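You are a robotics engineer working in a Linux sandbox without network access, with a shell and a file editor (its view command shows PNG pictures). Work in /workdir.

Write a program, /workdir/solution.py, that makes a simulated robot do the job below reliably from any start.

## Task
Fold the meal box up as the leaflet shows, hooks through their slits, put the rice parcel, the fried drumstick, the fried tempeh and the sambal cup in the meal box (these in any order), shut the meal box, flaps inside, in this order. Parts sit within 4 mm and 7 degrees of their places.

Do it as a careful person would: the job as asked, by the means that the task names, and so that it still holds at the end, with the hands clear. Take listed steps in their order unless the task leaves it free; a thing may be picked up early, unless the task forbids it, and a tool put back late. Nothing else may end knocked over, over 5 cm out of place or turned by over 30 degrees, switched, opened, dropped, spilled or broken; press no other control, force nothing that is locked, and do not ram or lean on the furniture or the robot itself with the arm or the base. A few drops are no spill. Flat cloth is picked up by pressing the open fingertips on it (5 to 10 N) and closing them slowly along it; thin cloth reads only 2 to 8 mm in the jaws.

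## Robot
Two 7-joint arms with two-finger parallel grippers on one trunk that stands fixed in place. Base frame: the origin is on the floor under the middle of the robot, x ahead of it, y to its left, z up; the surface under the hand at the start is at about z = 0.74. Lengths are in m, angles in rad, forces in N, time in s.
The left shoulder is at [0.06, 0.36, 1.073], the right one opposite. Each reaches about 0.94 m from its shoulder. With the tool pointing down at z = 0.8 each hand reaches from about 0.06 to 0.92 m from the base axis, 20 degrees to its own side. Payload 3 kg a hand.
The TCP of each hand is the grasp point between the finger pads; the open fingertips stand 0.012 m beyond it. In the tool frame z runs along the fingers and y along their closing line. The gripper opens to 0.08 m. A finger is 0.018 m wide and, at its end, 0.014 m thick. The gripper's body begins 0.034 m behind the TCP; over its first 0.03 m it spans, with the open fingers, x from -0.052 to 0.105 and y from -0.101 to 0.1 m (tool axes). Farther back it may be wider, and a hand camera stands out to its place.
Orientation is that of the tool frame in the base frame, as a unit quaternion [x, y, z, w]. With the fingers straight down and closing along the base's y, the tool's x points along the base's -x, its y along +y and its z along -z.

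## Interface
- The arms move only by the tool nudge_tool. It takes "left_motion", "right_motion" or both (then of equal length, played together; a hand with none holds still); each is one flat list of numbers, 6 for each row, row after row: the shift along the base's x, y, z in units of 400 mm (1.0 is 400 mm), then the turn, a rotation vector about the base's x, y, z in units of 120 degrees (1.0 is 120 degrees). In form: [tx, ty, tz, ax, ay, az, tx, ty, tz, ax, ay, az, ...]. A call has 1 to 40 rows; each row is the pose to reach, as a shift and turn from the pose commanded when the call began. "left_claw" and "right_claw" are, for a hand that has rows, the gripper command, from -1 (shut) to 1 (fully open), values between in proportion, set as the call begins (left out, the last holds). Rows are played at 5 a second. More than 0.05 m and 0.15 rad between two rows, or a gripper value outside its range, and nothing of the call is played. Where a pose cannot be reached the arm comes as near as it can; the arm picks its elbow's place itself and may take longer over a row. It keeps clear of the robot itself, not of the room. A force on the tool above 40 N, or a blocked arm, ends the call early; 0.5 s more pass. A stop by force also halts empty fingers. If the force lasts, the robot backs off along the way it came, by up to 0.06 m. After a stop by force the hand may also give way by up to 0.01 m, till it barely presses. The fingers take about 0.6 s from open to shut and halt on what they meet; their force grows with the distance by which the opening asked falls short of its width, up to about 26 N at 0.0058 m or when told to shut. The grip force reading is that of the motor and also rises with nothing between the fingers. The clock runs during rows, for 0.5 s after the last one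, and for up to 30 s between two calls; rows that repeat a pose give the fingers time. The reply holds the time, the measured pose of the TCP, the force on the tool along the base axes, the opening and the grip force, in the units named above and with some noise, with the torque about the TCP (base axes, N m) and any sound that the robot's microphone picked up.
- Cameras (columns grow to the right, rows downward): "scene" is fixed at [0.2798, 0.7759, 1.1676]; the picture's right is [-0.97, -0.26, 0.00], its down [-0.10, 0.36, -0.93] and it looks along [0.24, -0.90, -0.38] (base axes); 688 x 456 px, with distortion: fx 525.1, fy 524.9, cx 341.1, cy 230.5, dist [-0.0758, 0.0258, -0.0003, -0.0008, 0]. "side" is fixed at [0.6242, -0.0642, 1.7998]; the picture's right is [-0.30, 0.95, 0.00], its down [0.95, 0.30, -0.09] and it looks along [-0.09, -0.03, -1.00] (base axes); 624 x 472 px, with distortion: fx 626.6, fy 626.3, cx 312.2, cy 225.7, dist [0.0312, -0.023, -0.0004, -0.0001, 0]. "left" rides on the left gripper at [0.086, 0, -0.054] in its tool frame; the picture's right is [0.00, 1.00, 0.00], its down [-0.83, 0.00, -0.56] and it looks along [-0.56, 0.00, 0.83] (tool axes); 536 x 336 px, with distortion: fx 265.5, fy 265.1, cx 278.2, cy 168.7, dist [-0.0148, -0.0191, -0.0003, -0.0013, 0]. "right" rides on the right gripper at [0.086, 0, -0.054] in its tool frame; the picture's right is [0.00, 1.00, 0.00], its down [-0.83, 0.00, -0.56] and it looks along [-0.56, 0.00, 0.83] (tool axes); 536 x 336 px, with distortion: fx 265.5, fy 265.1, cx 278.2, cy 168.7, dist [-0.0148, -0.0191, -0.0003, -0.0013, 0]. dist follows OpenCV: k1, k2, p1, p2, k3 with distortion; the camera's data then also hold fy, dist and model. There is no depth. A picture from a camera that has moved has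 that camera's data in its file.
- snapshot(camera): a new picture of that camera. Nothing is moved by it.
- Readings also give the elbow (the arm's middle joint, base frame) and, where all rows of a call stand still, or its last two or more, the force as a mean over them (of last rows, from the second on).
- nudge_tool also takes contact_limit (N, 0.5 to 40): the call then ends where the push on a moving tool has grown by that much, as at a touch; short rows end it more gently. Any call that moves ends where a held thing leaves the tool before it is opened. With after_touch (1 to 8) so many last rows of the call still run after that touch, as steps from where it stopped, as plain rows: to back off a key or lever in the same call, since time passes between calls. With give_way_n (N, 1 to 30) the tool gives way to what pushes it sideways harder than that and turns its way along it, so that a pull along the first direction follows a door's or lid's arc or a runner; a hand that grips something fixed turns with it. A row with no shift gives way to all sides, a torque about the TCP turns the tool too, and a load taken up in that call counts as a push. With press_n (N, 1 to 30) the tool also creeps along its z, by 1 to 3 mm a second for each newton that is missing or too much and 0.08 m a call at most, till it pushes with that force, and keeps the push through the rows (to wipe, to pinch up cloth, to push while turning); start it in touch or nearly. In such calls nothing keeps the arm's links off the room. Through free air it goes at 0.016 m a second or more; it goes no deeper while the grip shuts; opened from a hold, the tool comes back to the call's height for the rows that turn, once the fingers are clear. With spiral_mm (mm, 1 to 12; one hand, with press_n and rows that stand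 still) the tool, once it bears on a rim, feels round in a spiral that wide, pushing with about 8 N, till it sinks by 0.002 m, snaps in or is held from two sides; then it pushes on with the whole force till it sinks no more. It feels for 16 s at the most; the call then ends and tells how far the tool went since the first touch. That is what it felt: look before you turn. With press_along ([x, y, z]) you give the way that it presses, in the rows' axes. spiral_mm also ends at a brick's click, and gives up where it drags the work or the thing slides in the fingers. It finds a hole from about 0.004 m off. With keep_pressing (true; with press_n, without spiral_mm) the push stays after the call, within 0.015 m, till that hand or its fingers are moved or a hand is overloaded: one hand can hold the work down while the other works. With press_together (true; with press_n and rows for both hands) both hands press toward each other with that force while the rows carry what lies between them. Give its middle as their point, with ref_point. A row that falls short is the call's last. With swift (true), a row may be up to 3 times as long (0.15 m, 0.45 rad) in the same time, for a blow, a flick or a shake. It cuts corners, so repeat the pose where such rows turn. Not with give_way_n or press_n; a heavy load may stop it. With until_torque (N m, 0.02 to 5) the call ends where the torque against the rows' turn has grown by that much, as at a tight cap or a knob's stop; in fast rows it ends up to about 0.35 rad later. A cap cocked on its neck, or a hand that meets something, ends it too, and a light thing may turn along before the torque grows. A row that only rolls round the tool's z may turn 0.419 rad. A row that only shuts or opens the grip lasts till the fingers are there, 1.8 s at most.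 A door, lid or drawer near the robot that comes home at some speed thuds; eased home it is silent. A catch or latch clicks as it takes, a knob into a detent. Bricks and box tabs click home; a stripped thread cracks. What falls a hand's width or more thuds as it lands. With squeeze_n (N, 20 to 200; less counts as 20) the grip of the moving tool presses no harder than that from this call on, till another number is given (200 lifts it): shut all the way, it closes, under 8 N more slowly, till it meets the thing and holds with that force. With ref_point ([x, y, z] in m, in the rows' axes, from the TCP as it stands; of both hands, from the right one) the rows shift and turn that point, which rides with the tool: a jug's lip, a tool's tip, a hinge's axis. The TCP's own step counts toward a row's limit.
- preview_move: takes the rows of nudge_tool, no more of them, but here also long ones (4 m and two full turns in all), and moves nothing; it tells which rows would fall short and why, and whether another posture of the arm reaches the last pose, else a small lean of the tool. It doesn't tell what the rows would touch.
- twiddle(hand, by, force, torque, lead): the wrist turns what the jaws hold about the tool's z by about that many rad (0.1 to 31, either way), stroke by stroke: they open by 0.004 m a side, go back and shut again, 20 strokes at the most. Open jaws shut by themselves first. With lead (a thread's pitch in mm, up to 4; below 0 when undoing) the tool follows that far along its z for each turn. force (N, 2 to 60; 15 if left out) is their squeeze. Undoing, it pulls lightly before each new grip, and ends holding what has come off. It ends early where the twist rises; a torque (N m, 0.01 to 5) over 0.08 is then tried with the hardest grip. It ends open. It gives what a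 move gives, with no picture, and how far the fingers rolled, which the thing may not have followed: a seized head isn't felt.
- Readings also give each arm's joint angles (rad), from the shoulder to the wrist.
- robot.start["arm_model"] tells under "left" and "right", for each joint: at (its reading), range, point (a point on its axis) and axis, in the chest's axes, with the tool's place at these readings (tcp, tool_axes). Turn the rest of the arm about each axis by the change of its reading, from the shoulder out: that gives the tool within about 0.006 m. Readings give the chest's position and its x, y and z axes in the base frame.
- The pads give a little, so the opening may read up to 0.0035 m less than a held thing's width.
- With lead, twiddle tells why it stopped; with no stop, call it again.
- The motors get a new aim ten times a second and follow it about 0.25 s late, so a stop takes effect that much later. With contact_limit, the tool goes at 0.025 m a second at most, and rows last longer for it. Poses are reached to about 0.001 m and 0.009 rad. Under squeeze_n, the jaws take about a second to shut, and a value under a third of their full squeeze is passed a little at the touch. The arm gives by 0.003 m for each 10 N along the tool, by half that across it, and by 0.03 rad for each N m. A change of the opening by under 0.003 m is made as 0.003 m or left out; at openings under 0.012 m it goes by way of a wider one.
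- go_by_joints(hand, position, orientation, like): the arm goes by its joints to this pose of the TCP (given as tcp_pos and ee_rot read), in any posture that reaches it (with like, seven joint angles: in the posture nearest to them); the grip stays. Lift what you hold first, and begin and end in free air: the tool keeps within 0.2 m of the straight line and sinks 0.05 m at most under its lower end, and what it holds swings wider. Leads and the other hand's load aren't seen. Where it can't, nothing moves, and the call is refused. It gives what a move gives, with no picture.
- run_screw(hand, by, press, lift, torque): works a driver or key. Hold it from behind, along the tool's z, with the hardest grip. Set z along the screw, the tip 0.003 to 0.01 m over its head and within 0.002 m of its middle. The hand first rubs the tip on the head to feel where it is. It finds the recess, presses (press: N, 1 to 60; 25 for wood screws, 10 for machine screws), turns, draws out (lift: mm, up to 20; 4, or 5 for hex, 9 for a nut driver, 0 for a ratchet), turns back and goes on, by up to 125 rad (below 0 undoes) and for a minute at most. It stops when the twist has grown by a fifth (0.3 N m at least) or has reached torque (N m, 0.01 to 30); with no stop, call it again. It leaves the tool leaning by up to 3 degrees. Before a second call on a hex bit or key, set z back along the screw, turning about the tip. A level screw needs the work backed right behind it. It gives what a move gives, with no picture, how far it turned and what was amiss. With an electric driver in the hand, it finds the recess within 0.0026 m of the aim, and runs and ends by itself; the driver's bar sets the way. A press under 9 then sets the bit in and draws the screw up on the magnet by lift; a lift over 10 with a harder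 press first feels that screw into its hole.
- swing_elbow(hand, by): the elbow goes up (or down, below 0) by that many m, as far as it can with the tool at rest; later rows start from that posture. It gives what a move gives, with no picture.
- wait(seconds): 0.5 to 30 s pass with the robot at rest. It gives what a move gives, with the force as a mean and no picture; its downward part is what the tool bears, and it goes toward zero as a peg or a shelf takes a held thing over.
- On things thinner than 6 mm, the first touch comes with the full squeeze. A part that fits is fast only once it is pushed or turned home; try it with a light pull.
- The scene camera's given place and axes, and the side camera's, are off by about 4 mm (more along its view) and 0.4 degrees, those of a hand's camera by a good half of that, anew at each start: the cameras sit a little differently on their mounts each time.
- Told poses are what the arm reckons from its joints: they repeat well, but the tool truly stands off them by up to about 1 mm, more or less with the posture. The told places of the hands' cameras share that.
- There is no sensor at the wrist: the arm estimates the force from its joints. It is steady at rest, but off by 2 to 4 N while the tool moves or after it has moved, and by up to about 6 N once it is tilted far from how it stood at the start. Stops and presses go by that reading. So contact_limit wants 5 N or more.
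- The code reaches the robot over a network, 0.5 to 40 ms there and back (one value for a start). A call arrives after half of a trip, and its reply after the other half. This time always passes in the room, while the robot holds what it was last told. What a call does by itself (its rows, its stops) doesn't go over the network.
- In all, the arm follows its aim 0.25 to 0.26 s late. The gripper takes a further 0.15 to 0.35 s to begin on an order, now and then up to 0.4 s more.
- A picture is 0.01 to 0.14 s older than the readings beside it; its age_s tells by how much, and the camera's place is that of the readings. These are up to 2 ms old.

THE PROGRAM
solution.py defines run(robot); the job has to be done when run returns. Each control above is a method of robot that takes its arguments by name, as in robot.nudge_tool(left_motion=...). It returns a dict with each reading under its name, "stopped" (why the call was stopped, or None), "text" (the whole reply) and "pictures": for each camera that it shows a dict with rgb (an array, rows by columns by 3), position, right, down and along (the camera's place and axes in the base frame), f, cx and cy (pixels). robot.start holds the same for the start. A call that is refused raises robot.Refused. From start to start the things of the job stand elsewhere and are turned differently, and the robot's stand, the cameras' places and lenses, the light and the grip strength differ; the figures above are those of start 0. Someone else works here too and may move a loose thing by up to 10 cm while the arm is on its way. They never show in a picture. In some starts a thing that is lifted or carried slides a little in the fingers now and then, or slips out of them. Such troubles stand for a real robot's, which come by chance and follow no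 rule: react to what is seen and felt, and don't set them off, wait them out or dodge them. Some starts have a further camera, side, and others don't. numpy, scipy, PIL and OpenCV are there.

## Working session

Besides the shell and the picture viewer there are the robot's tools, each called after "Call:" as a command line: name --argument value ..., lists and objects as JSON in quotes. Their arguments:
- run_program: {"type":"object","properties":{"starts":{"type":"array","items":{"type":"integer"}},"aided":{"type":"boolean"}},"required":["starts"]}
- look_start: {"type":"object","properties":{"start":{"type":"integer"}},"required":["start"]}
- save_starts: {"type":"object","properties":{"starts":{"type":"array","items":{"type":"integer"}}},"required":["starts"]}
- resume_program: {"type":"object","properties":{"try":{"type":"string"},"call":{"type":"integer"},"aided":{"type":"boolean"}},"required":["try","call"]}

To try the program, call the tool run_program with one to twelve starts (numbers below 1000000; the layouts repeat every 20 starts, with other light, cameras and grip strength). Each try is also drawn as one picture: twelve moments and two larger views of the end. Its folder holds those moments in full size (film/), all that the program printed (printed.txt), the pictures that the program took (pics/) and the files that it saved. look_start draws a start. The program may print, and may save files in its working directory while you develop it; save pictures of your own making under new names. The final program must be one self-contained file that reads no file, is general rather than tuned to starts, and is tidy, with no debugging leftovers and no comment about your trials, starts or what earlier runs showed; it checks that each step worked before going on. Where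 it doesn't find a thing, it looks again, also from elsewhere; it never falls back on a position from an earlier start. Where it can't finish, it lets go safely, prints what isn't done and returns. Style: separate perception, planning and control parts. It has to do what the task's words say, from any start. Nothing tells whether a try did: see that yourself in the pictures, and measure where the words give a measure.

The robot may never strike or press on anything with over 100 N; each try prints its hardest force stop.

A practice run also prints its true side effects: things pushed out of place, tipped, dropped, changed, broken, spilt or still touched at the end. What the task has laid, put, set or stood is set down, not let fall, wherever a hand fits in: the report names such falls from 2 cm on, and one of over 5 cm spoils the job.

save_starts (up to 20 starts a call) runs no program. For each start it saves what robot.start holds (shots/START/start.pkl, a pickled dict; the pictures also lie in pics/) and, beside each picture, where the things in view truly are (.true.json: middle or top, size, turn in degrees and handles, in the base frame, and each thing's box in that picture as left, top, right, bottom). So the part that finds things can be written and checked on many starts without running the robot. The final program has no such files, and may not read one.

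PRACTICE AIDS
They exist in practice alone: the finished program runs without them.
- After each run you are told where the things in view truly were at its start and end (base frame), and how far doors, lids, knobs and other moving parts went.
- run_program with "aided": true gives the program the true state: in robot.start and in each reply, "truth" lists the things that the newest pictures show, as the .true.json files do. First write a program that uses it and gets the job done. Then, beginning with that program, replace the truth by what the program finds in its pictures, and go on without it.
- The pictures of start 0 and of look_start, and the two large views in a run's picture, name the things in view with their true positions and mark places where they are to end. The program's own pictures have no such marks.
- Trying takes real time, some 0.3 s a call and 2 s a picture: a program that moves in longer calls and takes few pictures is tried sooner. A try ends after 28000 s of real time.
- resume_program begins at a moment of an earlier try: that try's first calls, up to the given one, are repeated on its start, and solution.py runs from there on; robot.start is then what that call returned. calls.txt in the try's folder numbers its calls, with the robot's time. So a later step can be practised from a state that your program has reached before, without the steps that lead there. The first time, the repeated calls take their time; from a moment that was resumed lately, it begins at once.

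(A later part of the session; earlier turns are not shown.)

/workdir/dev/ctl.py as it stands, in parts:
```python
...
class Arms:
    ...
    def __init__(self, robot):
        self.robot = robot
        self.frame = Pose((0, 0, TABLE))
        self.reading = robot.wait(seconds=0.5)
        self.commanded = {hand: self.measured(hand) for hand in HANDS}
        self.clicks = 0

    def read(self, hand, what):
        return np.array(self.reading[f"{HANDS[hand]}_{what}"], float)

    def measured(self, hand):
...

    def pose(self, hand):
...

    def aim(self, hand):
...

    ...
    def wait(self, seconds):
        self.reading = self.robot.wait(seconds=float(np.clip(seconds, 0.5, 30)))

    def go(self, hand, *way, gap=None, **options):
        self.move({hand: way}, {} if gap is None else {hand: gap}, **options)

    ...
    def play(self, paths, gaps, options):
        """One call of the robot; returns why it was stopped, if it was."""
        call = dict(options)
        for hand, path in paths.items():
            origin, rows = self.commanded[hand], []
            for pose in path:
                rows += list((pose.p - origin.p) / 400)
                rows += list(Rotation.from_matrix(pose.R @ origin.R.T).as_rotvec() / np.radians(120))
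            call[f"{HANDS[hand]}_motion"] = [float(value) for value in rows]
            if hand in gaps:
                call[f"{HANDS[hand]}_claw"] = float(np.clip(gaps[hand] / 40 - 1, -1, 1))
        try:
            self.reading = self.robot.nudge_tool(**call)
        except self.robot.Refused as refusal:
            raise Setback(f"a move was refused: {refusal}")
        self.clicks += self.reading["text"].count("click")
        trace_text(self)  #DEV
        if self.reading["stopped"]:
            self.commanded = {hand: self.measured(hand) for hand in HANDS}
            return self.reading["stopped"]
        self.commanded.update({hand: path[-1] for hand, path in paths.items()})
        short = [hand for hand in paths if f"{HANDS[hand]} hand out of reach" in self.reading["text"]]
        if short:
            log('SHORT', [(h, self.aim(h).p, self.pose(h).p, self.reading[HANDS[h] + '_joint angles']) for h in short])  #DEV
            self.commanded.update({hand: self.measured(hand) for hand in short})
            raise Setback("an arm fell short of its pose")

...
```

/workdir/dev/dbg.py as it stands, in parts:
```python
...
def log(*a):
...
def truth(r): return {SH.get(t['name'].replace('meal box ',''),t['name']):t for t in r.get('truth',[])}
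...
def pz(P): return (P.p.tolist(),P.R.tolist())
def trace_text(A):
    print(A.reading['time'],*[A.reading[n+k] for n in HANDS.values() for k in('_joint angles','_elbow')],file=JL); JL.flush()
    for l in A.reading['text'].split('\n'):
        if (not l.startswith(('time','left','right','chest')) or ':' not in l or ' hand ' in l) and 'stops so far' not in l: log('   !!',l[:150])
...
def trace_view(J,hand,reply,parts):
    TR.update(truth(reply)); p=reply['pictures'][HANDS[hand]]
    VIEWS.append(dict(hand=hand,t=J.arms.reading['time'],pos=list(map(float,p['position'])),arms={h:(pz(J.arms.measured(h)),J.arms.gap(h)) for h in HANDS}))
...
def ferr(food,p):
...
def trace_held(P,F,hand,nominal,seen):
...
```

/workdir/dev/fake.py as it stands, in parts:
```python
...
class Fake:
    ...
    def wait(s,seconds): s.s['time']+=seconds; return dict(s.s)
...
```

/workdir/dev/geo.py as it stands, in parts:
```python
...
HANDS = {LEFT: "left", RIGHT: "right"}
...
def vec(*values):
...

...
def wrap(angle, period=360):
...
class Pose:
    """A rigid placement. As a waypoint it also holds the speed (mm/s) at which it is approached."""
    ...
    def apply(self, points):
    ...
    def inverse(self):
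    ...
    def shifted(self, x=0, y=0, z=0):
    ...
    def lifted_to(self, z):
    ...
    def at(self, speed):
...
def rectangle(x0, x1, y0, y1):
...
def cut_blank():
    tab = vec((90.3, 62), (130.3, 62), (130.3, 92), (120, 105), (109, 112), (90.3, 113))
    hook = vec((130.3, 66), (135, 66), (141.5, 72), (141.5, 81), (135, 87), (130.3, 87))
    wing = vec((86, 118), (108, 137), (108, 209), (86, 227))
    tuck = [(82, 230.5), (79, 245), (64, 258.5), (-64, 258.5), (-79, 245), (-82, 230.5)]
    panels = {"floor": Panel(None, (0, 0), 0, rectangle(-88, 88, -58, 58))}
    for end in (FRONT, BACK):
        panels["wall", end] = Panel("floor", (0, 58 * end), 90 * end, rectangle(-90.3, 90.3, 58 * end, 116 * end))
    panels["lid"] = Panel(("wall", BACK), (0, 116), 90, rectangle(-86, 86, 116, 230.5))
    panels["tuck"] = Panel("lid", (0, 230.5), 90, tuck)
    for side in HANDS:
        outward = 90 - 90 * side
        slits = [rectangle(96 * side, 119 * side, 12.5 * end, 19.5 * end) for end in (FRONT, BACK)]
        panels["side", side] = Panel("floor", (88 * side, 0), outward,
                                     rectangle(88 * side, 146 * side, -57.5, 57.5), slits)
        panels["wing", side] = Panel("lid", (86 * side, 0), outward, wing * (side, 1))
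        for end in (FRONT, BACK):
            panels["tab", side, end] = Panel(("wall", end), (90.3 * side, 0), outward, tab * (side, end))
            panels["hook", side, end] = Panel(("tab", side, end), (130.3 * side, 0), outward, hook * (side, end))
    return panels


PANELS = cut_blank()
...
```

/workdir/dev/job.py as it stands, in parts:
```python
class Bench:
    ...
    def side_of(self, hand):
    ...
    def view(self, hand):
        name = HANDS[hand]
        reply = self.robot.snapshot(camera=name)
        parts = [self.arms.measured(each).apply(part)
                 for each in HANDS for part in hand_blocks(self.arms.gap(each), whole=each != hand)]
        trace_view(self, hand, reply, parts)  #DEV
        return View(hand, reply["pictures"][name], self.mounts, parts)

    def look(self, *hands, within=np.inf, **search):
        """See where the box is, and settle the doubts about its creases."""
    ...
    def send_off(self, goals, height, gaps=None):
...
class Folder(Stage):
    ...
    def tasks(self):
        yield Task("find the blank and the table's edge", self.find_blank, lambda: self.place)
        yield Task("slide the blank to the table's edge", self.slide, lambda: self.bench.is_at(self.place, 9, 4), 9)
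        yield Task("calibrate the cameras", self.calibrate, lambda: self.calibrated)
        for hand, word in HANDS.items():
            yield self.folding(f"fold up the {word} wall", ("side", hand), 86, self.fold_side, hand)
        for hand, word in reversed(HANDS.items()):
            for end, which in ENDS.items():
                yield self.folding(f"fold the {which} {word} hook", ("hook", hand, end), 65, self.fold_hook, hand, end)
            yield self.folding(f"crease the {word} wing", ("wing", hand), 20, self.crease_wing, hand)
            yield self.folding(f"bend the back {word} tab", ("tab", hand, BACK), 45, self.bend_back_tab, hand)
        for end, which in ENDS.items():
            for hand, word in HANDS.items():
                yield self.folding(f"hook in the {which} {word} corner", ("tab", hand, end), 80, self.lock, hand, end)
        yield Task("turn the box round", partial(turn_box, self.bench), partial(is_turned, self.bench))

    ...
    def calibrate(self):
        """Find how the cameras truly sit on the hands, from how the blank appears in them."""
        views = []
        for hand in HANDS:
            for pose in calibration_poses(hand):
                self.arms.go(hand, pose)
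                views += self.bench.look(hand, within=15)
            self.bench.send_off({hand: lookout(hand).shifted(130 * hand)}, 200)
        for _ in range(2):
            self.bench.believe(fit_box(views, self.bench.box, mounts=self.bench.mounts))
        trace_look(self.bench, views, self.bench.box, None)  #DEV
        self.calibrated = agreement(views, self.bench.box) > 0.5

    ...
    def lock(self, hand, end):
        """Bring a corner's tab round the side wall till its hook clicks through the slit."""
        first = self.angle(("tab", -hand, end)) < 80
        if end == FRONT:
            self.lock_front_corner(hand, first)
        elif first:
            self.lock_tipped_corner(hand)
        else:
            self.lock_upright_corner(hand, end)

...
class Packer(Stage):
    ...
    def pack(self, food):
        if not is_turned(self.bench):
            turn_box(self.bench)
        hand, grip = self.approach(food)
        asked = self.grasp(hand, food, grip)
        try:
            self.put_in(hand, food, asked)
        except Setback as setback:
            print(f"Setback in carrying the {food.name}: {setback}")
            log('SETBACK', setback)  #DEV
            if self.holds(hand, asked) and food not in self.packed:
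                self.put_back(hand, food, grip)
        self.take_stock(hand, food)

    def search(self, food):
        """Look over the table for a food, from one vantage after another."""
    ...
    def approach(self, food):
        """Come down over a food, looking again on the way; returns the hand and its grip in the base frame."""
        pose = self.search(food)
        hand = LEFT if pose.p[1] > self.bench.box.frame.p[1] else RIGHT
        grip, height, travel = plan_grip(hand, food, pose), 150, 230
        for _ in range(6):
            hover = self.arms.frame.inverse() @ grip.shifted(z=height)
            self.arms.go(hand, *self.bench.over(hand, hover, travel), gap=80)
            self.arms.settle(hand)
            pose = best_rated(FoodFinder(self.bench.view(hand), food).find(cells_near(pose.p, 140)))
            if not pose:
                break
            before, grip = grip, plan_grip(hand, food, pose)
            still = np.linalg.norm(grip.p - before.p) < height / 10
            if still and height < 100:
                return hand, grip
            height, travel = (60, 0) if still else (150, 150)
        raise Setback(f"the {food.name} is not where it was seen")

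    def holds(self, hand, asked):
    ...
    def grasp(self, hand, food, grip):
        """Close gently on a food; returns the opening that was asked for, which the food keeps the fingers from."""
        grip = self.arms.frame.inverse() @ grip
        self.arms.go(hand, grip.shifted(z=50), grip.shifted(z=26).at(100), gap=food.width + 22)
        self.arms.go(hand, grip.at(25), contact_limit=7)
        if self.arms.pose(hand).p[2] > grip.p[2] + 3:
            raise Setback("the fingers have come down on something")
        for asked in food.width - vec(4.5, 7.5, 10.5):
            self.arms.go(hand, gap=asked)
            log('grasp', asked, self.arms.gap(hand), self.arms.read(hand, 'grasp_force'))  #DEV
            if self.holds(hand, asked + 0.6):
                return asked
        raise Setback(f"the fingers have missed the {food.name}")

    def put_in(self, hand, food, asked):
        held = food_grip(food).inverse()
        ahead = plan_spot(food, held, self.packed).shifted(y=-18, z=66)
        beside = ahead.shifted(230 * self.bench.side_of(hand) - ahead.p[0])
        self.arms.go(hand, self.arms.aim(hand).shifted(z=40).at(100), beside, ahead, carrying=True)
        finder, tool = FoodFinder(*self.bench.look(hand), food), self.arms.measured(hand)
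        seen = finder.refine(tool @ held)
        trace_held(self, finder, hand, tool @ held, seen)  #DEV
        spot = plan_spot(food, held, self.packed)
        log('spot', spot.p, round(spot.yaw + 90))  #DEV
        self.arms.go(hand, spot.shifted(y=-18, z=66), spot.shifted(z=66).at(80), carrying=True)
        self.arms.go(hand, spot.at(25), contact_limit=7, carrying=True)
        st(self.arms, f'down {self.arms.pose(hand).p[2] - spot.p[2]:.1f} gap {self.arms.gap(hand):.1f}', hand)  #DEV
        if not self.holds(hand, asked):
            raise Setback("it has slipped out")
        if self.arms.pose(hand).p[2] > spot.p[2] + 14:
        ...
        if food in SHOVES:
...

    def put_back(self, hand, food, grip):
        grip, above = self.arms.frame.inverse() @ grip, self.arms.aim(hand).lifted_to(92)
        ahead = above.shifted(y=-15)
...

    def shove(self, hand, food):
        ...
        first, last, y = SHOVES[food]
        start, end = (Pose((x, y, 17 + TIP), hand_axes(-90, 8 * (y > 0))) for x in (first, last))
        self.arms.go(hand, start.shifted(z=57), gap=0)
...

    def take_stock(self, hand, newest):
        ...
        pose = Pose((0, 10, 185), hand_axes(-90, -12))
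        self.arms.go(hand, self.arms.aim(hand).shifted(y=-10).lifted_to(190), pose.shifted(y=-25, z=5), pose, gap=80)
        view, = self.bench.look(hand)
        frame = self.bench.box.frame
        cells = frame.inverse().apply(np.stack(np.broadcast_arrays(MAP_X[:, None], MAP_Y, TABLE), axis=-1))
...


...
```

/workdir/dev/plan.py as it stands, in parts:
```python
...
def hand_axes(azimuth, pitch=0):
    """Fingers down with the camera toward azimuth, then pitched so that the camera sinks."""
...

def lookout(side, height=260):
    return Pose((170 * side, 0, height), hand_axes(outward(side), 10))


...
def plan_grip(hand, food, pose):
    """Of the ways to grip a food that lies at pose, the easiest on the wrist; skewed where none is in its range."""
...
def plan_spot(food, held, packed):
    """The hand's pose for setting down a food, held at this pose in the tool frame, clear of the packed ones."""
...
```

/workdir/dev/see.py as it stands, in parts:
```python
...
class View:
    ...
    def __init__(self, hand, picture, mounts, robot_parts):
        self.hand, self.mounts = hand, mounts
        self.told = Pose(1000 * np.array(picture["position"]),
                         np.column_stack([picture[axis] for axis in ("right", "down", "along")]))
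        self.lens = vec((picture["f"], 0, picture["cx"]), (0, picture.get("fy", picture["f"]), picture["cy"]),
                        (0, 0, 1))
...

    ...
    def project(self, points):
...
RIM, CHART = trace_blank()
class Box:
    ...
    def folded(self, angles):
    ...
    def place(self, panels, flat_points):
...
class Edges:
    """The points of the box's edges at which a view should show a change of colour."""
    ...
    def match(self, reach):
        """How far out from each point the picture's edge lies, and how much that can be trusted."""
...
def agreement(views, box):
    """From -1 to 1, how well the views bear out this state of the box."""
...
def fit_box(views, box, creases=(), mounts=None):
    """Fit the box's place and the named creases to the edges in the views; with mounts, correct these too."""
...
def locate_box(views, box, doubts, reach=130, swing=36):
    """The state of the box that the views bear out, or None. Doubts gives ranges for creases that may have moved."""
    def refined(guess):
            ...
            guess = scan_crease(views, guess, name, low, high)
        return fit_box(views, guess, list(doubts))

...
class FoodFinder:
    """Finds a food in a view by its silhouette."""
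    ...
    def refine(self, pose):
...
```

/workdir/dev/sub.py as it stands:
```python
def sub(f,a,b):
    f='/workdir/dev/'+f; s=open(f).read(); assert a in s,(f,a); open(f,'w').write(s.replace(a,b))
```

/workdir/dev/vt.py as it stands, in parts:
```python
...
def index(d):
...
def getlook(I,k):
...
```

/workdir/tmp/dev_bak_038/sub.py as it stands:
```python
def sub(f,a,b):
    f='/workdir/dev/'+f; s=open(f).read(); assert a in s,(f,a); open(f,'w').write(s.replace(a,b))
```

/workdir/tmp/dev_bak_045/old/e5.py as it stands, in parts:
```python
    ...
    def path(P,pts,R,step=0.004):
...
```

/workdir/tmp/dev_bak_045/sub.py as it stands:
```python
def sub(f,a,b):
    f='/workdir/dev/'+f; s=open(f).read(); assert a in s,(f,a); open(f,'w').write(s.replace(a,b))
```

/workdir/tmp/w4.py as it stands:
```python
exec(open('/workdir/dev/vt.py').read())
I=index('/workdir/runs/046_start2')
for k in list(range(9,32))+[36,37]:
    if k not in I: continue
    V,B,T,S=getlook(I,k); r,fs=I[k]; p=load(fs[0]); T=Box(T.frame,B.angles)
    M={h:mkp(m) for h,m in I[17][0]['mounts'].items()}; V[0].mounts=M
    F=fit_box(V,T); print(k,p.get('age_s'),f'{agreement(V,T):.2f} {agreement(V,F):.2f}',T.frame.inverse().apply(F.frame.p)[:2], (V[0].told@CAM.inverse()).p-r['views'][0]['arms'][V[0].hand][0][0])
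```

```bash
cd /workdir && cat runs/046_start2/pics/$(ls runs/046_start2/pics | grep left.json | sed -n 5p); python3 - <<'E'
exec(open('dev/sub.py').read())
sub('see.py','''        self.told = Pose(1000 * np.array(picture["position"]),
                         np.column_stack([picture[axis] for axis in ("right", "down", "along")]))
''','''        axes = np.column_stack([picture[axis] for axis in ("right", "down", "along")])
        self.told = Pose(1000 * np.array(picture["position"]), Rotation.from_matrix(axes).as_matrix())
''')
E
python3 tmp/w4.py | cut -c1-40
```

```text
{"position": [0.4079, -0.0536, 0.9933], "right": [-0.3593, 0.9332, 0.0041], "down": [0.7742, 0.2955, 0.5597], "along": [0.5212, 0.2044, -0.8286], "f": 265.5, "cx": 278.2, "cy": 168.7, "fy": 265.1, "dist": [-0.0148, -0.0191, -0.0003, -0.0013, 0], "model": "radial", "age_s": 0.047}9 0.047 0.77 0.86 [0.8 1.9] [-0.2  0.4  
10 0.026 0.68 0.69 [0.8 0.4] [-0.7  0.7 
11 0.04 0.75 0.81 [0.8 0.4] [-0.4 -0.3  
12 0.054 0.91 0.91 [0.4 1. ] [-0.7  0.  
13 0.043 0.80 0.89 [-0.6 -2. ] [ 1.3 -0.
14 0.032 0.59 0.71 [-2.4 -0.4] [-0.1 -0.
15 0.036 0.54 0.57 [0.5 0.5] [ 0.4 -0.2 
16 0.03 0.83 0.83 [ 0.1 -0.4] [ 0.2 -0.3
17 0.028 0.83 0.88 [0.1 1.3] [-0.6  0.1 
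18 0.031 0.79 0.82 [1.1 0.6] [-0.8 -0.  
19 0.04 0.70 0.70 [ 0.7 -0.6] [ 0.3 -0.3
20 0.038 0.66 0.65 [-1.5 -0.9] [0.7 0.2 
21 0.03 0.68 0.69 [-0.1 -0.6] [ 0.6 -0.2
22 0.027 0.68 0.70 [-0.4 -0.5] [ 0.5 -0.
23 0.047 0.69 0.71 [-1.3 -0.7] [ 0.7 -0.
24 0.031 0.73 0.76 [-1.1 -0.6] [ 0.8 -0.
25 0.042 0.74 0.74 [-0.7 -0.2] [ 0.5 -0.
26 0.047 0.71 0.72 [-0.9 -0.1] [ 0.5 -0.
27 0.028 0.79 0.80 [0.2 0.3] [-0.6 -0.1 
28 0.031 0.79 0.81 [0.7 0.2] [-0.5 -0.2 
29 0.044 0.80 0.81 [0.2 0.4] [-0.6 -0.4 
30 0.024 0.78 0.80 [0.5 0.4] [-0.8 -0.2 
31 0.041 0.76 0.80 [0.1 0.8] [-0.6  0.1 
36 0.028 0.81 0.82 [0.1 0.5] [-0.8 -0.  
37 0.03 0.76 0.78 [0.  0.6] [-0.6  0.1  
```

```bash
cd /workdir && cat >> dev/vt.py <<'E'
def recal(I):
    k=[k for k in I if k<0][0]; V,B,T,S=getlook(I,k); M=V[0].mounts
    for h in M: M[h]=Pose()
    for _ in range(2): B=fit_box(V,B,mounts=M)
    return V,B,T,M
E
cat > tmp/w3.py <<'E'
exec(open('/workdir/dev/vt.py').read())
from collections import defaultdict
names=list(PANELS)
def resid(V,B,acc):
    for v in V:
        e=Edges(v,B); o,t=e.match(3)
        idx=[np.argmin(np.abs(RIM[:,1:3]-f[:2]).sum(1)+1000*(RIM[:,0]!=p)) for f,p in zip(e.flat,e.panel)]
        out=np.insert(RIM[idx,3:],2,0,axis=1)
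        g=np.sum((v.project(B.place(e.panel,e.flat+out))-e.pixel)*e.normal,axis=1)
        for i,oo,tt,gg in zip(idx,o,t,g):
            n=names[int(RIM[i,0])]; sx=1 if RIM[i,1]>0 else -1
            if type(n) is tuple and n[0]!='wall': n=(n[0],)+n[2:]
            if tt>.3 and gg>.4: acc[(n,tuple((np.round(RIM[i,3:]*(sx,1),2)+0).tolist()),round(float(RIM[i,1:3]@RIM[i,3:])))].append(oo/gg)
A=[]
for d in sorted(glob.glob('/workdir/runs/04[56]*')):
    V,B,T,M=recal(index(d)); print(d[-8:],T.frame.inverse().apply(B.frame.p)[:2],round(B.frame.yaw-T.frame.yaw,2),round(agreement(V,B),2),*[(m.p,np.degrees(Rotation.from_matrix(m.R).as_rotvec())*10) for h,m in M.items()])
    acc=defaultdict(list); resid(V,B,acc); A.append(acc)
for k in sorted(A[-1],key=str): print(k,*[f'{np.median(a[k]):5.1f}' for a in A if a[k]])
E
python3 tmp/w3.py | sed 's/array//g'
```

```text
_start12 [-0.   0.1] -0.09 0.79 (([-0.2, -3. , -0.7]), ([-6.1,  1.3,  0.6])) (([ 0.1, -0. ,  0.2]), ([-1.9,  1.2, -0.6]))
5_start2 [ 0.2 -0.2] -0.3 0.73 (([ 0.3, -1.9,  0. ]), ([-3.1, -0.2, -0.4])) (([1.5, 0.7, 0.2]), ([-0.2, -0.3, -1.2]))
5_start4 [-0.8  1.2] -0.22 0.8 (([-1.8,  1.3,  2.2]), ([1.5, 1.3, 0.5])) (([ 1.2,  0.6, -2.7]), ([ 1.4, -3.1,  0.1]))
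5_start9 [-0.7  0. ] -0.14 0.8 (([0.6, 2.3, 2.2]), ([0.7, 2.2, 2.2])) (([ 0.4,  1.5, -1.5]), ([ 1. , -1.8, -3.2]))
6_start2 [0.2 0.6] 0.16 0.77 (([-0. , -1. , -0.6]), ([-2.5,  0.6, -2.2])) (([-0.2, -0.8,  0.9]), ([-2.1,  1.8, -0.1]))
('lid', (0.0, 1.0), 230)   0.1   0.5  -0.3  -0.4   0.3
('lid', (1.0, 0.0), 86)   0.1   0.5   0.6  -0.2   0.6
('tuck', (0.0, 1.0), 258)  -0.2   0.2   0.2   0.1   0.8
('tuck', (0.67, 0.74), 235)   0.3   0.6   0.6   1.0   0.9
('tuck', (0.98, 0.2), 127)   0.1   0.5   0.4   0.7   0.9
(('hook', -1), (0.0, -1.0), 87)  -0.0  -0.2  -0.4  -0.5  -0.2
(('hook', -1), (0.0, 1.0), -66)  -1.0  -0.5  -0.9  -0.9  -0.8
(('hook', -1), (0.68, -0.73), 155)   0.3   0.6   0.2  -0.1   0.4
(('hook', -1), (0.68, 0.73), 43)  -0.5  -0.4  -0.3  -0.5  -0.1
(('hook', -1), (1.0, 0.0), 142)   0.6   0.5   0.3   0.2   0.6
(('hook', 1), (0.0, -1.0), -66)  -0.5  -0.9  -0.1  -0.6  -0.5
(('hook', 1), (0.0, 1.0), 87)  -0.6  -0.6  -0.6  -0.9  -0.4
(('hook', 1), (0.68, -0.73), 43)   0.1  -0.5   0.3  -0.2  -0.1
(('hook', 1), (0.68, 0.73), 155)   0.1   0.0  -0.2  -0.2   0.1
(('hook', 1), (1.0, 0.0), 142)   0.5  -0.0   0.5   0.1   0.3
(('side',), (-1.0, 0.0), -119)   0.2   0.3   0.5   0.1   0.2
(('side',), (0.0, -1.0), -20)  -0.0  -0.2  -0.0   0.0  -0.1
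(('side',), (0.0, -1.0), 12)   0.1   0.1   0.1   0.2   0.1
(('side',), (0.0, -1.0), 58)   0.0   0.1  -0.1  -0.1   0.0
(('side',), (0.0, 1.0), -20)  -0.2  -0.1   0.1  -0.3  -0.6
(('side',), (0.0, 1.0), 12)   0.0   0.1   0.1  -0.1  -0.2
(('side',), (0.0, 1.0), 58)  -0.1  -0.2  -0.2  -0.4  -0.2
(('side',), (1.0, 0.0), 146)  -0.2  -0.2  -0.3  -0.4  -0.2
(('side',), (1.0, 0.0), 96)  -0.7  -0.6  -0.6  -0.6  -0.6
(('tab', -1), (0.0, 1.0), -62)  -0.7  -0.5  -0.5  -0.8  -0.7
(('tab', -1), (0.05, -1.0), 118)   0.8   0.9   0.6   0.5   0.8
(('tab', -1), (0.54, -0.84), 153)   0.9   0.8   0.6   0.5   0.9
(('tab', -1), (0.78, -0.62), 159)   0.9   1.0   0.9   0.4   1.3
(('tab', -1), (1.0, 0.0), 130)   0.3   0.4   0.3  -0.1   0.7
(('tab', 1), (0.0, -1.0), -62)  -0.5  -0.8   0.1  -0.2  -0.5
(('tab', 1), (0.05, 1.0), 118)   0.7   0.2   0.2   0.2   0.6
(('tab', 1), (0.54, 0.84), 153)   0.8   0.2   0.1  -0.0   0.5
(('tab', 1), (0.78, 0.62), 159)   1.0   0.4   0.6   0.4   0.7
(('tab', 1), (1.0, 0.0), 130)  -0.0   0.1   0.2   0.2   0.3
(('wall', -1), (0.0, -1.0), 116)  -0.2  -0.1  -0.4  -0.4  -0.1
(('wall', -1), (1.0, 0.0), 90)  -0.7  -0.7  -1.0  -0.7  -0.5
(('wall', 1), (0.0, 1.0), 116)   0.3   0.3   0.2  -0.6   0.4
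(('wall', 1), (1.0, 0.0), 90)  -0.3  -0.3  -0.6  -0.6  -0.7
(('wing',), (0.63, 0.77), 230)  -0.5  -0.1  -0.6   0.1  -0.3
(('wing',), (0.65, -0.76), -33)  -1.0  -1.2  -1.0  -0.9  -1.0
(('wing',), (1.0, 0.0), 108)  -1.0  -0.3  -0.4  -0.0  -0.7
```

```bash
cd /workdir && python3 - <<'E'
exec(open('dev/sub.py').read())
sub('geo.py','vec((90.3, 62), (130.3, 62), (130.3, 92), (120, 105), (109, 112), (90.3, 113))','vec((90.3, 62.6), (130.3, 62.6), (130.3, 93), (120.5, 105.6), (109.3, 112.6), (90.3, 113.6))')
sub('geo.py','vec((130.3, 66), (135, 66), (141.5, 72), (141.5, 81), (135, 87), (130.3, 87))','vec((130.3, 66.7), (135.5, 66.7), (141.5, 72), (141.5, 81), (135.5, 86.6), (130.3, 86.6))')
sub('geo.py','vec((86, 118), (108, 137), (108, 209), (86, 227))','vec((86, 119.3), (107.5, 138), (107.5, 209), (86, 226.7))')
sub('geo.py','rectangle(96 * side, 119 * side,','rectangle(96.6 * side, 118.8 * side,')
E
cat > tmp/w5.py <<'E'
exec(open('/workdir/dev/vt.py').read())
I=index('/workdir/runs/046_start2'); M=recal(I)[3]
for k in [k for k in I if 17<=k<=90]:
    V,B,T,S=getlook(I,k)
    for v in V: v.mounts=M
    B=B.folded({n:{'hook':88,'side':90.5,'wall':90,'tab':89}[n[0]] for n,a in B.angles.items() if a>69 and type(n) is tuple}).folded({'lid':0})
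    F=locate_box(V,B,S)
    if F: print(k,len(V),f'{agreement(V,F):.2f}',T.frame.inverse().apply(F.frame.p)[:2],f'{wrap(F.frame.yaw-T.frame.yaw):.1f}',*[f'{n}={F.angles[n]:.0f}' for n in S])
    else: print(k,None)
E
python3 tmp/w5.py
```

```text
17 1 0.88 [-0.2  1.4] 0.1
18 1 0.81 [0.1 0.9] 0.0 ('side', 1)=89
19 1 0.70 [1.3 0.3] 0.0
20 1 0.68 [ 0.9 -0.2] -0.0 ('side', -1)=89
21 1 0.68 [ 0.  -0.1] -0.4
22 1 0.69 [-0.1  0.2] -0.7 ('hook', -1, -1)=88
23 1 0.70 [-1.   0.2] -0.4 ('hook', -1, 1)=87
24 1 0.75 [-1.  0.] -0.3
25 1 0.73 [-0.5  0.4] 0.2 ('wing', -1)=34
26 1 0.71 [-0.8  0.7] 0.1 ('tab', -1, 1)=63
27 1 0.82 [0.7 0.2] 0.0
28 1 0.82 [0.9 0.1] 0.4 ('hook', 1, -1)=88
29 1 0.82 [0.5 0.1] 0.0 ('hook', 1, 1)=87
30 1 0.82 [0.9 0.3] -0.0
31 1 0.81 [0.5 0.9] 0.0 ('wing', 1)=36
33 2 0.71 [-0.   0.1] -0.1 ('wing', 1)=37
35 2 0.80 [-0.2  0.6] -0.0 ('wing', 1)=35
36 1 0.82 [0.4 0.4] 0.2
37 1 0.79 [0.2 0.6] 0.2 ('tab', 1, 1)=60
39 2 0.69 [0.4 0.6] 0.0 ('wall', -1)=89 ('tab', 1, -1)=86
40 1 0.60 [ 1.2 -0.1] 0.6
42 2 0.70 [0.  0.3] 0.4 ('wall', -1)=88 ('tab', 1, -1)=85
43 1 0.66 [-1.4 -0.5] 0.0
45 2 0.70 [0.6 0.7] 0.3 ('wall', -1)=88 ('tab', -1, -1)=84 ('tab', 1, -1)=85
47 2 0.60 [-0.4  0.6] 0.2 ('wall', 1)=90 ('tab', 1, 1)=85 lid=1
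49 2 0.60 [-0.6 -0.5] 0.5 ('wall', 1)=90 ('tab', 1, 1)=85 lid=1
50 1 0.53 [-1.1 -1.1] 0.2
52 2 0.65 [-0.  -0.4] 0.5 ('tab', 1, -1)=87 ('tab', 1, 1)=87 ('tab', -1, -1)=87 ('tab', -1, 1)=88
54 2 0.68 [ 0.2 -1.6] 0.5
56 2 0.69 [-0.5  0.3] -0.6
58 2 0.69 [-0.5  0.2] -0.6
61 1 0.42 [-0.4  0.6] -0.3
62 1 0.44 [-0.3  0.6] 0.1
64 2 0.71 [-0.5  0.1] -0.5
67 1 0.44 [-0.4  1.1] -0.3
68 1 0.51 [-0.8  1.4] -0.4
70 2 0.63 [-1.2  1.9] -1.1
72 2 0.64 [-1.2  2. ] -1.0
75 None
76 None
78 2 0.67 [-0.1  0.2] 0.1
80 2 0.56 [-1.4  1.7] -0.9
83 None
84 1 0.48 [-0.3 -1. ] -0.1
86 2 0.67 [-0.7  1.1] -0.8
89 None
90 1 0.39 [ 0. -1.] 0.0
```

```bash
cd /workdir
python3 - <<'E'
exec(open('dev/sub.py').read())
sub('dbg.py',"def trace_text(A):\n","def trace_text(A):\n    TR.update(truth(A.reading))\n")
sub('dbg.py',"    TR.update(truth(reply)); p=","    TR.update(truth(J.arms.reading)); TR.update(truth(reply)); p=")
sub('ctl.py',"        self.clicks = 0\n\n","        self.clicks = 0\n        self.still = True\n\n")
sub('ctl.py','''float(np.clip(seconds, 0.5, 30)))
''','''float(np.clip(seconds, 0.5, 30)))
        self.still = True
''')
sub('ctl.py','''        self.clicks += self.reading''','''        self.still = False
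        self.clicks += self.reading''')
sub('job.py','''        name = HANDS[hand]
        reply''','''        name = HANDS[hand]
        if not self.arms.still:
            self.arms.wait(0.5)
        reply''')
sub('job.py','("tab", hand, end), 80, self.lock','("tab", hand, end), 75, self.lock')
sub('job.py','("tab", -hand, end)) < 80','("tab", -hand, end)) < 75')
sub('see.py','return fit_box(views, guess, list(doubts))','return fit_box(views, guess, list({"lid": None, **doubts}))')
sub('job.py','''            if self.holds(hand, asked) and food not in self.packed:
                self.put_back(hand, food, grip)
''','''            if self.holds(hand, asked) and food not in self.packed:
                return self.put_back(hand, food, grip)
''')
sub('job.py','''        grip, height, travel = plan_grip(hand, food, pose), 150, 230
''','''        self.bench.send_off({-hand: lookout(self.bench.side_of(-hand), out=200)}, 260)
        grip, height, travel = plan_grip(hand, food, pose), 150, 230
''')
sub('plan.py','''def lookout(side, height=260):
    return Pose((170 * side, 0, height)''','''def lookout(side, height=260, out=170):
    return Pose((out * side, 0, height)''')
sub('job.py','lookout(hand).shifted(130 * hand)','lookout(hand, out=300)')
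sub('job.py','''        ahead = plan_spot(food, held, self.packed).shifted(y=-18, z=66)
''','''        spot = plan_spot(food, held, self.packed)
        ahead = spot.shifted(y=-18, z=78)
''')
sub('job.py','''        finder, tool = FoodFinder(*self.bench.look(hand), food), self.arms.measured(hand)
        seen = finder.refine(tool @ held)
        trace_held(self, finder, hand, tool @ held, seen)  #DEV
        spot = plan_spot(food, held, self.packed)
        log('spot', spot.p, round(spot.yaw + 90))  #DEV
        self.arms.go(hand, spot.shifted(y=-18, z=66), spot.shifted(z=66).at(80), carrying=True)
''','''        self.bench.look(-hand, within=20)
        log('spot', spot.p, round(spot.yaw + 90), 'held', ferr(food, self.arms.measured(hand) @ held))  #DEV
        self.arms.go(hand, ahead, spot.shifted(z=66).at(80), carrying=True)
''')
sub('job.py','self.arms.aim(hand).lifted_to(92)','self.arms.aim(hand).lifted_to(104)')
sub('job.py','hand_axes(-90, 8 * (y > 0))','hand_axes(-90, 10 * (y > 0))')
sub('job.py','''        self.arms.go(hand, self.arms.aim(hand).shifted(y=-10).lifted_to(190), pose.shifted(y=-25, z=5), pose, gap=80)
        view, = self.bench.look(hand)
''','''        self.arms.go(hand, self.arms.aim(hand).shifted(y=-15).lifted_to(230), pose.lifted_to(230), pose, gap=80)
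        view, _ = self.bench.look(hand, -hand)
''')
E
python3 dev/mk.py && python3 dev/fake.py 10 2>&1 | tail -5;  python3 dev/mk.py 046@18
```

```text
The meal box is folded, filled and shut.
calls 214 pics 79 time 512.3
resume /workdir/runs/046_start2 244 489.4 s nudge_tool
```

```bash
cd /workdir && python3 - <<'E'
exec(open('dev/sub.py').read())
sub('job.py','''        grip, above = self.arms.frame.inverse() @ grip, self.arms.aim(hand).lifted_to(104)
        ahead = above.shifted(y=-15)
        beside = ahead.shifted(230 * self.bench.side_of(hand) - ahead.p[0])
        self.arms.go(hand, above.at(80), ahead, beside, grip.shifted(z=40), grip.shifted(z=15).at(80))
''','''        grip = self.arms.frame.inverse() @ grip
        self.arms.go(hand, *self.over_lid(hand, grip.shifted(z=15)))
''')
sub('job.py','''    def put_back(self''','''    def over_lid(self, hand, pose):
        return [self.arms.aim(hand).shifted(y=-15).lifted_to(240), pose.lifted_to(240), pose.at(150)]

    def put_back(self''')
sub('job.py','self.arms.go(hand, self.arms.aim(hand).shifted(y=-15).lifted_to(230), pose.lifted_to(230), pose, gap=80)','self.arms.go(hand, *self.over_lid(hand, pose), gap=80)')
E
cat > dev/S <<'E'
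#!/usr/bin/env python3
"""S [n] : short summary of the last n runs"""
import sys,glob,re,os,time
print(time.strftime('%H:%M'))
for d in sorted(glob.glob('/workdir/runs/*'))[-int((sys.argv+[1])[1]):]:
    print('#',d.split('/')[-1]); task=''; worst=[]; amin=(9,0)
    if not os.path.exists(d+'/log.txt'): continue
    for l in open(d+'/log.txt'):
        l=l.rstrip()
        if l.startswith('=='): task=l.split()[1]
        if re.search('RETRY|SETBACK|SHORT|^END|^goal|!! (?!heard: click)|refused',l): print('  ',task,l[:170])
        m=re.match(r'LOOK(\d+).* a(-?[\d.]+)( err\[(.*?)\] (\S+))?',l)
        if m and int(task)>2:
            amin=min(amin,(float(m[2]),m[1]))
            if m[3]: worst.append((max(*[abs(float(x)) for x in m[4].split()],1.5*abs(float(m[5]))),m[1]))
    print('   worst',[(round(a,1),b) for a,b in sorted(worst)[:-5:-1]],'amin',amin)
E
chmod +x dev/S; python3 dev/mk.py && python3 dev/fake.py 10 2>&1 | tail -5
```

```text
The meal box is folded, filled and shut.
calls 214 pics 79 time 512.3
```

Call:
run_program --starts '[9,11,2]' --aided true

```text
start 9: the program ran to its end; ended at 779 s after 492 calls; force stops 1, the hardest at 40 N; side effects: none; picture: runs/047_start9/film.png
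truly, at the start (base frame, m): meal box middle [0.482, -0.117, 0.741], turned 46.0 degrees; rice parcel middle [0.585, -0.518, 0.76], turned -169.0 degrees; meal box inside top [0.482, -0.117, 0.741], turned 46.0 degrees; fried drumstick middle [0.442, 0.351, 0.759], turned 15.0 degrees; fried tempeh middle [0.473, 0.265, 0.753], turned 1.0 degrees; sambal cup middle [0.56, -0.427, 0.757], turned -165.0 degrees; meal box front left corner tab middle [0.467, -0.254, 0.741], turned to 0.0 degrees (shut 90.0, open 0.0); pink tray middle [0.575, -0.48, 0.746], turned -165.0 degrees; meal box front wall middle [0.544, -0.177, 0.741], turned to -0.0 degrees (shut 90.0, open 0.0); meal box back right hook middle [0.522, 0.033, 0.741], turned to 0.0 degrees (shut 90.0, open 0.0); meal box back right corner tab middle [0.497, 0.021, 0.741], turned to 0.0 degrees (shut 90.0, open 0.0); meal box right wall middle [0.564, -0.033, 0.741], turned to 0.0 degrees (shut 90.0, open 0.0); leaflet middle [0.763, -0.118, 0.873], turned -86.0 degrees; meal box left wall middle [0.4, -0.201, 0.741], turned to 0.0 degrees (shut 90.0, open 0.0); meal box front right hook middle [0.631, -0.074, 0.741], turned to 0.0 degrees (shut 90.0, open 0.0); meal box right lid wing middle [0.425, 0.072, 0.741], turned to 0.0 degrees (shut 90.0, open 0.0)
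truly, at the end (base frame, m): meal box middle [0.438, 0.001, 0.741], turned -90.0 degrees; rice parcel middle [0.454, -0.047, 0.757], turned -88.0 degrees; meal box inside top [0.438, 0.001, 0.741], turned -90.0 degrees; fried drumstick middle [0.444, 0.052, 0.756], turned 73.0 degrees; fried tempeh middle [0.473, 0.265, 0.753], turned 1.0 degrees; sambal cup middle [0.56, -0.427, 0.757], turned -165.0 degrees
truly, parts that move: meal box front left corner tab turns from 90 (shut) to 0 (open) degrees: 0 at the start, -0.2 to 88 on the way, 50.9 at the end; meal box front wall turns from 90 (shut) to 0 (open) degrees: -0 at the start, -0 to 90.5 on the way, 52.3 at the end; meal box back right hook turns from 90 (shut) to 0 (open) degrees: 0 at the start, -0.2 to 172 on the way, 88.2 at the end; meal box back right corner tab turns from 90 (shut) to 0 (open) degrees: 0 at the start, -0.2 to 123.3 on the way, 89.4 at the end; meal box right wall turns from 90 (shut) to 0 (open) degrees: 0 at the start, 0 to 168.1 on the way, 92.8 at the end; meal box left wall turns from 90 (shut) to 0 (open) degrees: 0 at the start, 0 to 168.2 on the way, 90.8 at the end; meal box front right hook turns from 90 (shut) to 0 (open) degrees: 0 at the start, -0.1 to 172 on the way, 83.6 at the end; meal box right lid wing turns from 90 (shut) to 0 (open) degrees: 0 at the start, 0 to 68.2 on the way, 31.3 at the end
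Setback in trying to crease the left wing: an arm fell short of its pose
Setback in trying to crease the left wing: an arm fell short of its pose
Setback in trying to crease the left wing: an arm fell short of its pose
Setback in trying to bend the back left tab: a move was stopped in row 5 (left hand): the force on the tool passed its limit at 40 N (the readings are from after the stop); the commanded pose is now the measured one
Setback in trying to put the fried tempeh in the box: the box is not to be seen
Setback in trying to put the fried tempeh in the box: the box is not to be seen
Setback in trying to put the fried tempeh in the box: the box is not to be seen
Setback in trying to put the fried tempeh in the box: the box is not to be seen
Setback in trying to put the fried tempeh in the box: the box is not to be seen
Not done: put the fried tempeh in the box; put the sambal cup in the box; crease the tuck flap; bend the lid forward; shut the lid with its flaps inside

start 11: the program ran to its end; ended at 190 s after 139 calls; force stops 9, the hardest at 40 N; side effects: none; picture: runs/047_start11/film.png
truly, at the start (base frame, m): meal box middle [0.545, -0.189, 0.741], turned -41.0 degrees; rice parcel middle [0.455, -0.44, 0.76], turned 71.0 degrees; meal box inside top [0.545, -0.189, 0.741], turned -41.0 degrees; fried drumstick middle [0.539, 0.202, 0.759], turned -50.0 degrees; fried tempeh middle [0.473, 0.138, 0.753], turned -64.0 degrees; sambal cup middle [0.547, -0.464, 0.757], turned 75.0 degrees; pink tray middle [0.494, -0.45, 0.746], turned 75.0 degrees; meal box left lid wing middle [0.587, 0.004, 0.741], turned to 0.0 degrees (shut 90.0, open 0.0); meal box back left corner tab middle [0.52, -0.053, 0.741], turned to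 0.0 degrees (shut 90.0, open 0.0); meal box back left hook middle [0.494, -0.042, 0.741], turned to 0.0 degrees (shut 90.0, open 0.0); meal box lid middle [0.659, -0.059, 0.741], turned to -0.0 degrees (shut 90.0, open 0.0); meal box front right corner tab middle [0.57, -0.325, 0.741], turned to 0.0 degrees (shut 90.0, open 0.0); meal box tuck flap middle [0.706, -0.006, 0.741], turned to 0.0 degrees (shut 90.0, open 0.0); meal box back wall middle [0.603, -0.123, 0.741], turned to -0.0 degrees (shut 90.0, open 0.0); meal box front right hook middle [0.596, -0.335, 0.741], turned to 0.0 degrees (shut 90.0, open 0.0); yellow tray middle [0.526, 0.176, 0.746], turned -58.0 degrees
truly, at the end (base frame, m): meal box middle [0.443, -0.207, 0.741], turned -7.0 degrees; rice parcel middle [0.455, -0.44, 0.76], turned 71.0 degrees; meal box inside top [0.443, -0.207, 0.741], turned -7.0 degrees; fried drumstick middle [0.539, 0.202, 0.759], turned -50.0 degrees; fried tempeh middle [0.473, 0.138, 0.753], turned -64.0 degrees; sambal cup middle [0.547, -0.464, 0.757], turned 75.0 degrees
truly, parts that move: meal box left lid wing turns from 90 (shut) to 0 (open) degrees: 0 at the start, 0 to 0 on the way, 0 at the end; meal box back left corner tab turns from 90 (shut) to 0 (open) degrees: 0 at the start, 0 to 0 on the way, 0 at the end; meal box back left hook turns from 90 (shut) to 0 (open) degrees: 0 at the start, 0 to 0 on the way, 0 at the end; meal box lid turns from 90 (shut) to 0 (open) degrees: -0 at the start, -0 to -0 on the way, -0 at the end; meal box front right corner tab turns from 90 (shut) to 0 (open) degrees: 0 at the start, 0 to 0.1 on the way, 0.1 at the end; meal box tuck flap turns from 90 (shut) to 0 (open) degrees: 0 at the start, 0 to 0 on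 the way, 0 at the end; meal box back wall turns from 90 (shut) to 0 (open) degrees: -0 at the start, -0 to -0 on the way, -0 at the end; meal box front right hook turns from 90 (shut) to 0 (open) degrees: 0 at the start, 0 to 0 on the way, -0 at the end
trying to slide the blank to the table's edge: a move was stopped in row 3 (right hand): the force on the tool passed its limit at 40 N (the readings are from after the stop); the commanded pose is now the measured one
Setback in trying to slide the blank to the table's edge: a move was stopped in row 6 (right hand): the force on the tool passed its limit at 40 N (the readings are from after the stop); the commanded pose is now the measured one
Setback in trying to slide the blank to the table's edge: a move was stopped in row 6 (right hand): the force on the tool passed its limit at 40 N (the readings are from after the stop); the commanded pose is now the measured one
Setback in trying to slide the blank to the table's edge: a move was stopped in row 4 (right hand): the force on the tool passed its limit at 40 N (the readings are from after the stop); the commanded pose is now the measured one
Setback in trying to slide the blank to the table's edge: a move was stopped in row 6 (right hand): the force on the tool passed its limit at 40 N (the readings are from after the stop); the commanded pose is now the measured one
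Setback in trying to slide the blank to the table's edge: a move was stopped in row 26 (right hand): the force on the tool passed its limit at 40 N (the readings are from after the stop); the commanded pose is now the measured one
Setback in trying to slide the blank to the table's edge: a move was stopped in row 3 (right hand): the force on the tool passed its limit at 40 N (the readings are from after the stop); the commanded pose is now the measured one
Setback in trying to slide the blank to the table's edge: a move was stopped in row 3 (right hand): the force on the tool passed its limit at 40 N (the readings are from after the stop); the commanded pose is now the measured one
Not done: slide the blank to the table's edge; calibrate the cameras; fold up the left wall; fold up the right wall; fold the front right hook; fold the back right hook; crease the right wing; bend the back right tab; fold the front left hook; fold the back left hook; crease the left wing; bend the back left tab; hook in the front left corner; hook in the front right corner; hook in the back left corner; hook in the back right corner; turn the box round; put the rice parcel in the box; put the fried drumstick in the box; put the fried tempeh in the box; put the sambal cup in the box; crease the tuck flap; bend the lid forward; shut the lid with its flaps inside

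start 2: the program ran to its end; ended at 721 s after 418 calls; force stops 0; side effects: none; picture: runs/047_start2/film.png
truly, at the start (base frame, m): meal box middle [0.573, -0.093, 0.741], turned -97.0 degrees; rice parcel middle [0.581, -0.472, 0.76], turned 44.0 degrees; meal box inside top [0.573, -0.093, 0.741], turned -97.0 degrees; fried drumstick middle [0.711, 0.249, 0.759], turned 64.0 degrees; fried tempeh middle [0.797, 0.216, 0.753], turned 50.0 degrees; sambal cup middle [0.652, -0.536, 0.757], turned 48.0 degrees; meal box back right hook middle [0.632, -0.237, 0.741], turned to 0.0 degrees (shut 90.0, open 0.0); meal box right wall middle [0.558, -0.21, 0.741], turned to 0.0 degrees (shut 90.0, open 0.0); meal box back right corner tab middle [0.644, -0.212, 0.741], turned to 0.0 degrees (shut 90.0, open 0.0); pink tray middle [0.611, -0.499, 0.746], turned 48.0 degrees; meal box front right hook middle [0.481, -0.218, 0.741], turned to 0.0 degrees (shut 90.0, open 0.0); meal box left wall middle [0.588, 0.023, 0.741], turned to 0.0 degrees (shut 90.0, open 0.0); meal box front left hook middle [0.515, 0.051, 0.741], turned to 0.0 degrees (shut 90.0, open 0.0); meal box back left hook middle [0.666, 0.031, 0.741], turned to 0.0 degrees (shut 90.0, open 0.0); meal box front left corner tab middle [0.503, 0.026, 0.741], turned to 0.0 degrees (shut 90.0, open 0.0); meal box front right corner tab middle [0.475, -0.19, 0.741], turned to 0.0 degrees (shut 90.0, open 0.0)
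truly, at the end (base frame, m): meal box middle [0.543, 0.002, 0.741], turned -90.0 degrees; rice parcel middle [0.553, -0.052, 0.757], turned 95.0 degrees; meal box inside top [0.543, 0.002, 0.741], turned -90.0 degrees; fried drumstick middle [0.549, 0.065, 0.756], turned 83.0 degrees; fried tempeh middle [0.55, 0.004, 0.75], turned -25.0 degrees; sambal cup middle [0.652, -0.536, 0.757], turned 48.0 degrees
truly, parts that move: meal box back right hook turns from 90 (shut) to 0 (open) degrees: 0 at the start, -0.2 to 172 on the way, 88.4 at the end; meal box right wall turns from 90 (shut) to 0 (open) degrees: 0 at the start, 0 to 168.3 on the way, 91 at the end; meal box back right corner tab turns from 90 (shut) to 0 (open) degrees: 0 at the start, -0.1 to 123.2 on the way, 88.7 at the end; meal box front right hook turns from 90 (shut) to 0 (open) degrees: 0 at the start, -0.2 to 172 on the way, 88.8 at the end; meal box left wall turns from 90 (shut) to 0 (open) degrees: 0 at the start, 0 to 167.9 on the way, 91 at the end; meal box front left hook turns from 90 (shut) to 0 (open) degrees: 0 at the start, -0.1 to 172 on the way, 82 at the end; meal box back left hook turns from 90 (shut) to 0 (open) degrees: 0 at the start, -0.3 to 172 on the way, 82.4 at the end; meal box front left corner tab turns from 90 (shut) to 0 (open) degrees: 0 at the start, -0.1 to 88.1 on the way, 50.9 at the end
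Setback in trying to put the sambal cup in the box: the box is not to be seen
Setback in trying to put the sambal cup in the box: the box is nowhere to be seen
Setback in trying to put the sambal cup in the box: the box is nowhere to be seen
Setback in trying to put the sambal cup in the box: the box is nowhere to be seen
Setback in trying to put the sambal cup in the box: the box is nowhere to be seen
Setback in trying to put the sambal cup in the box: the box is nowhere to be seen
Not done: put the sambal cup in the box; crease the tuck flap; bend the lid forward; shut the lid with its flaps inside
```

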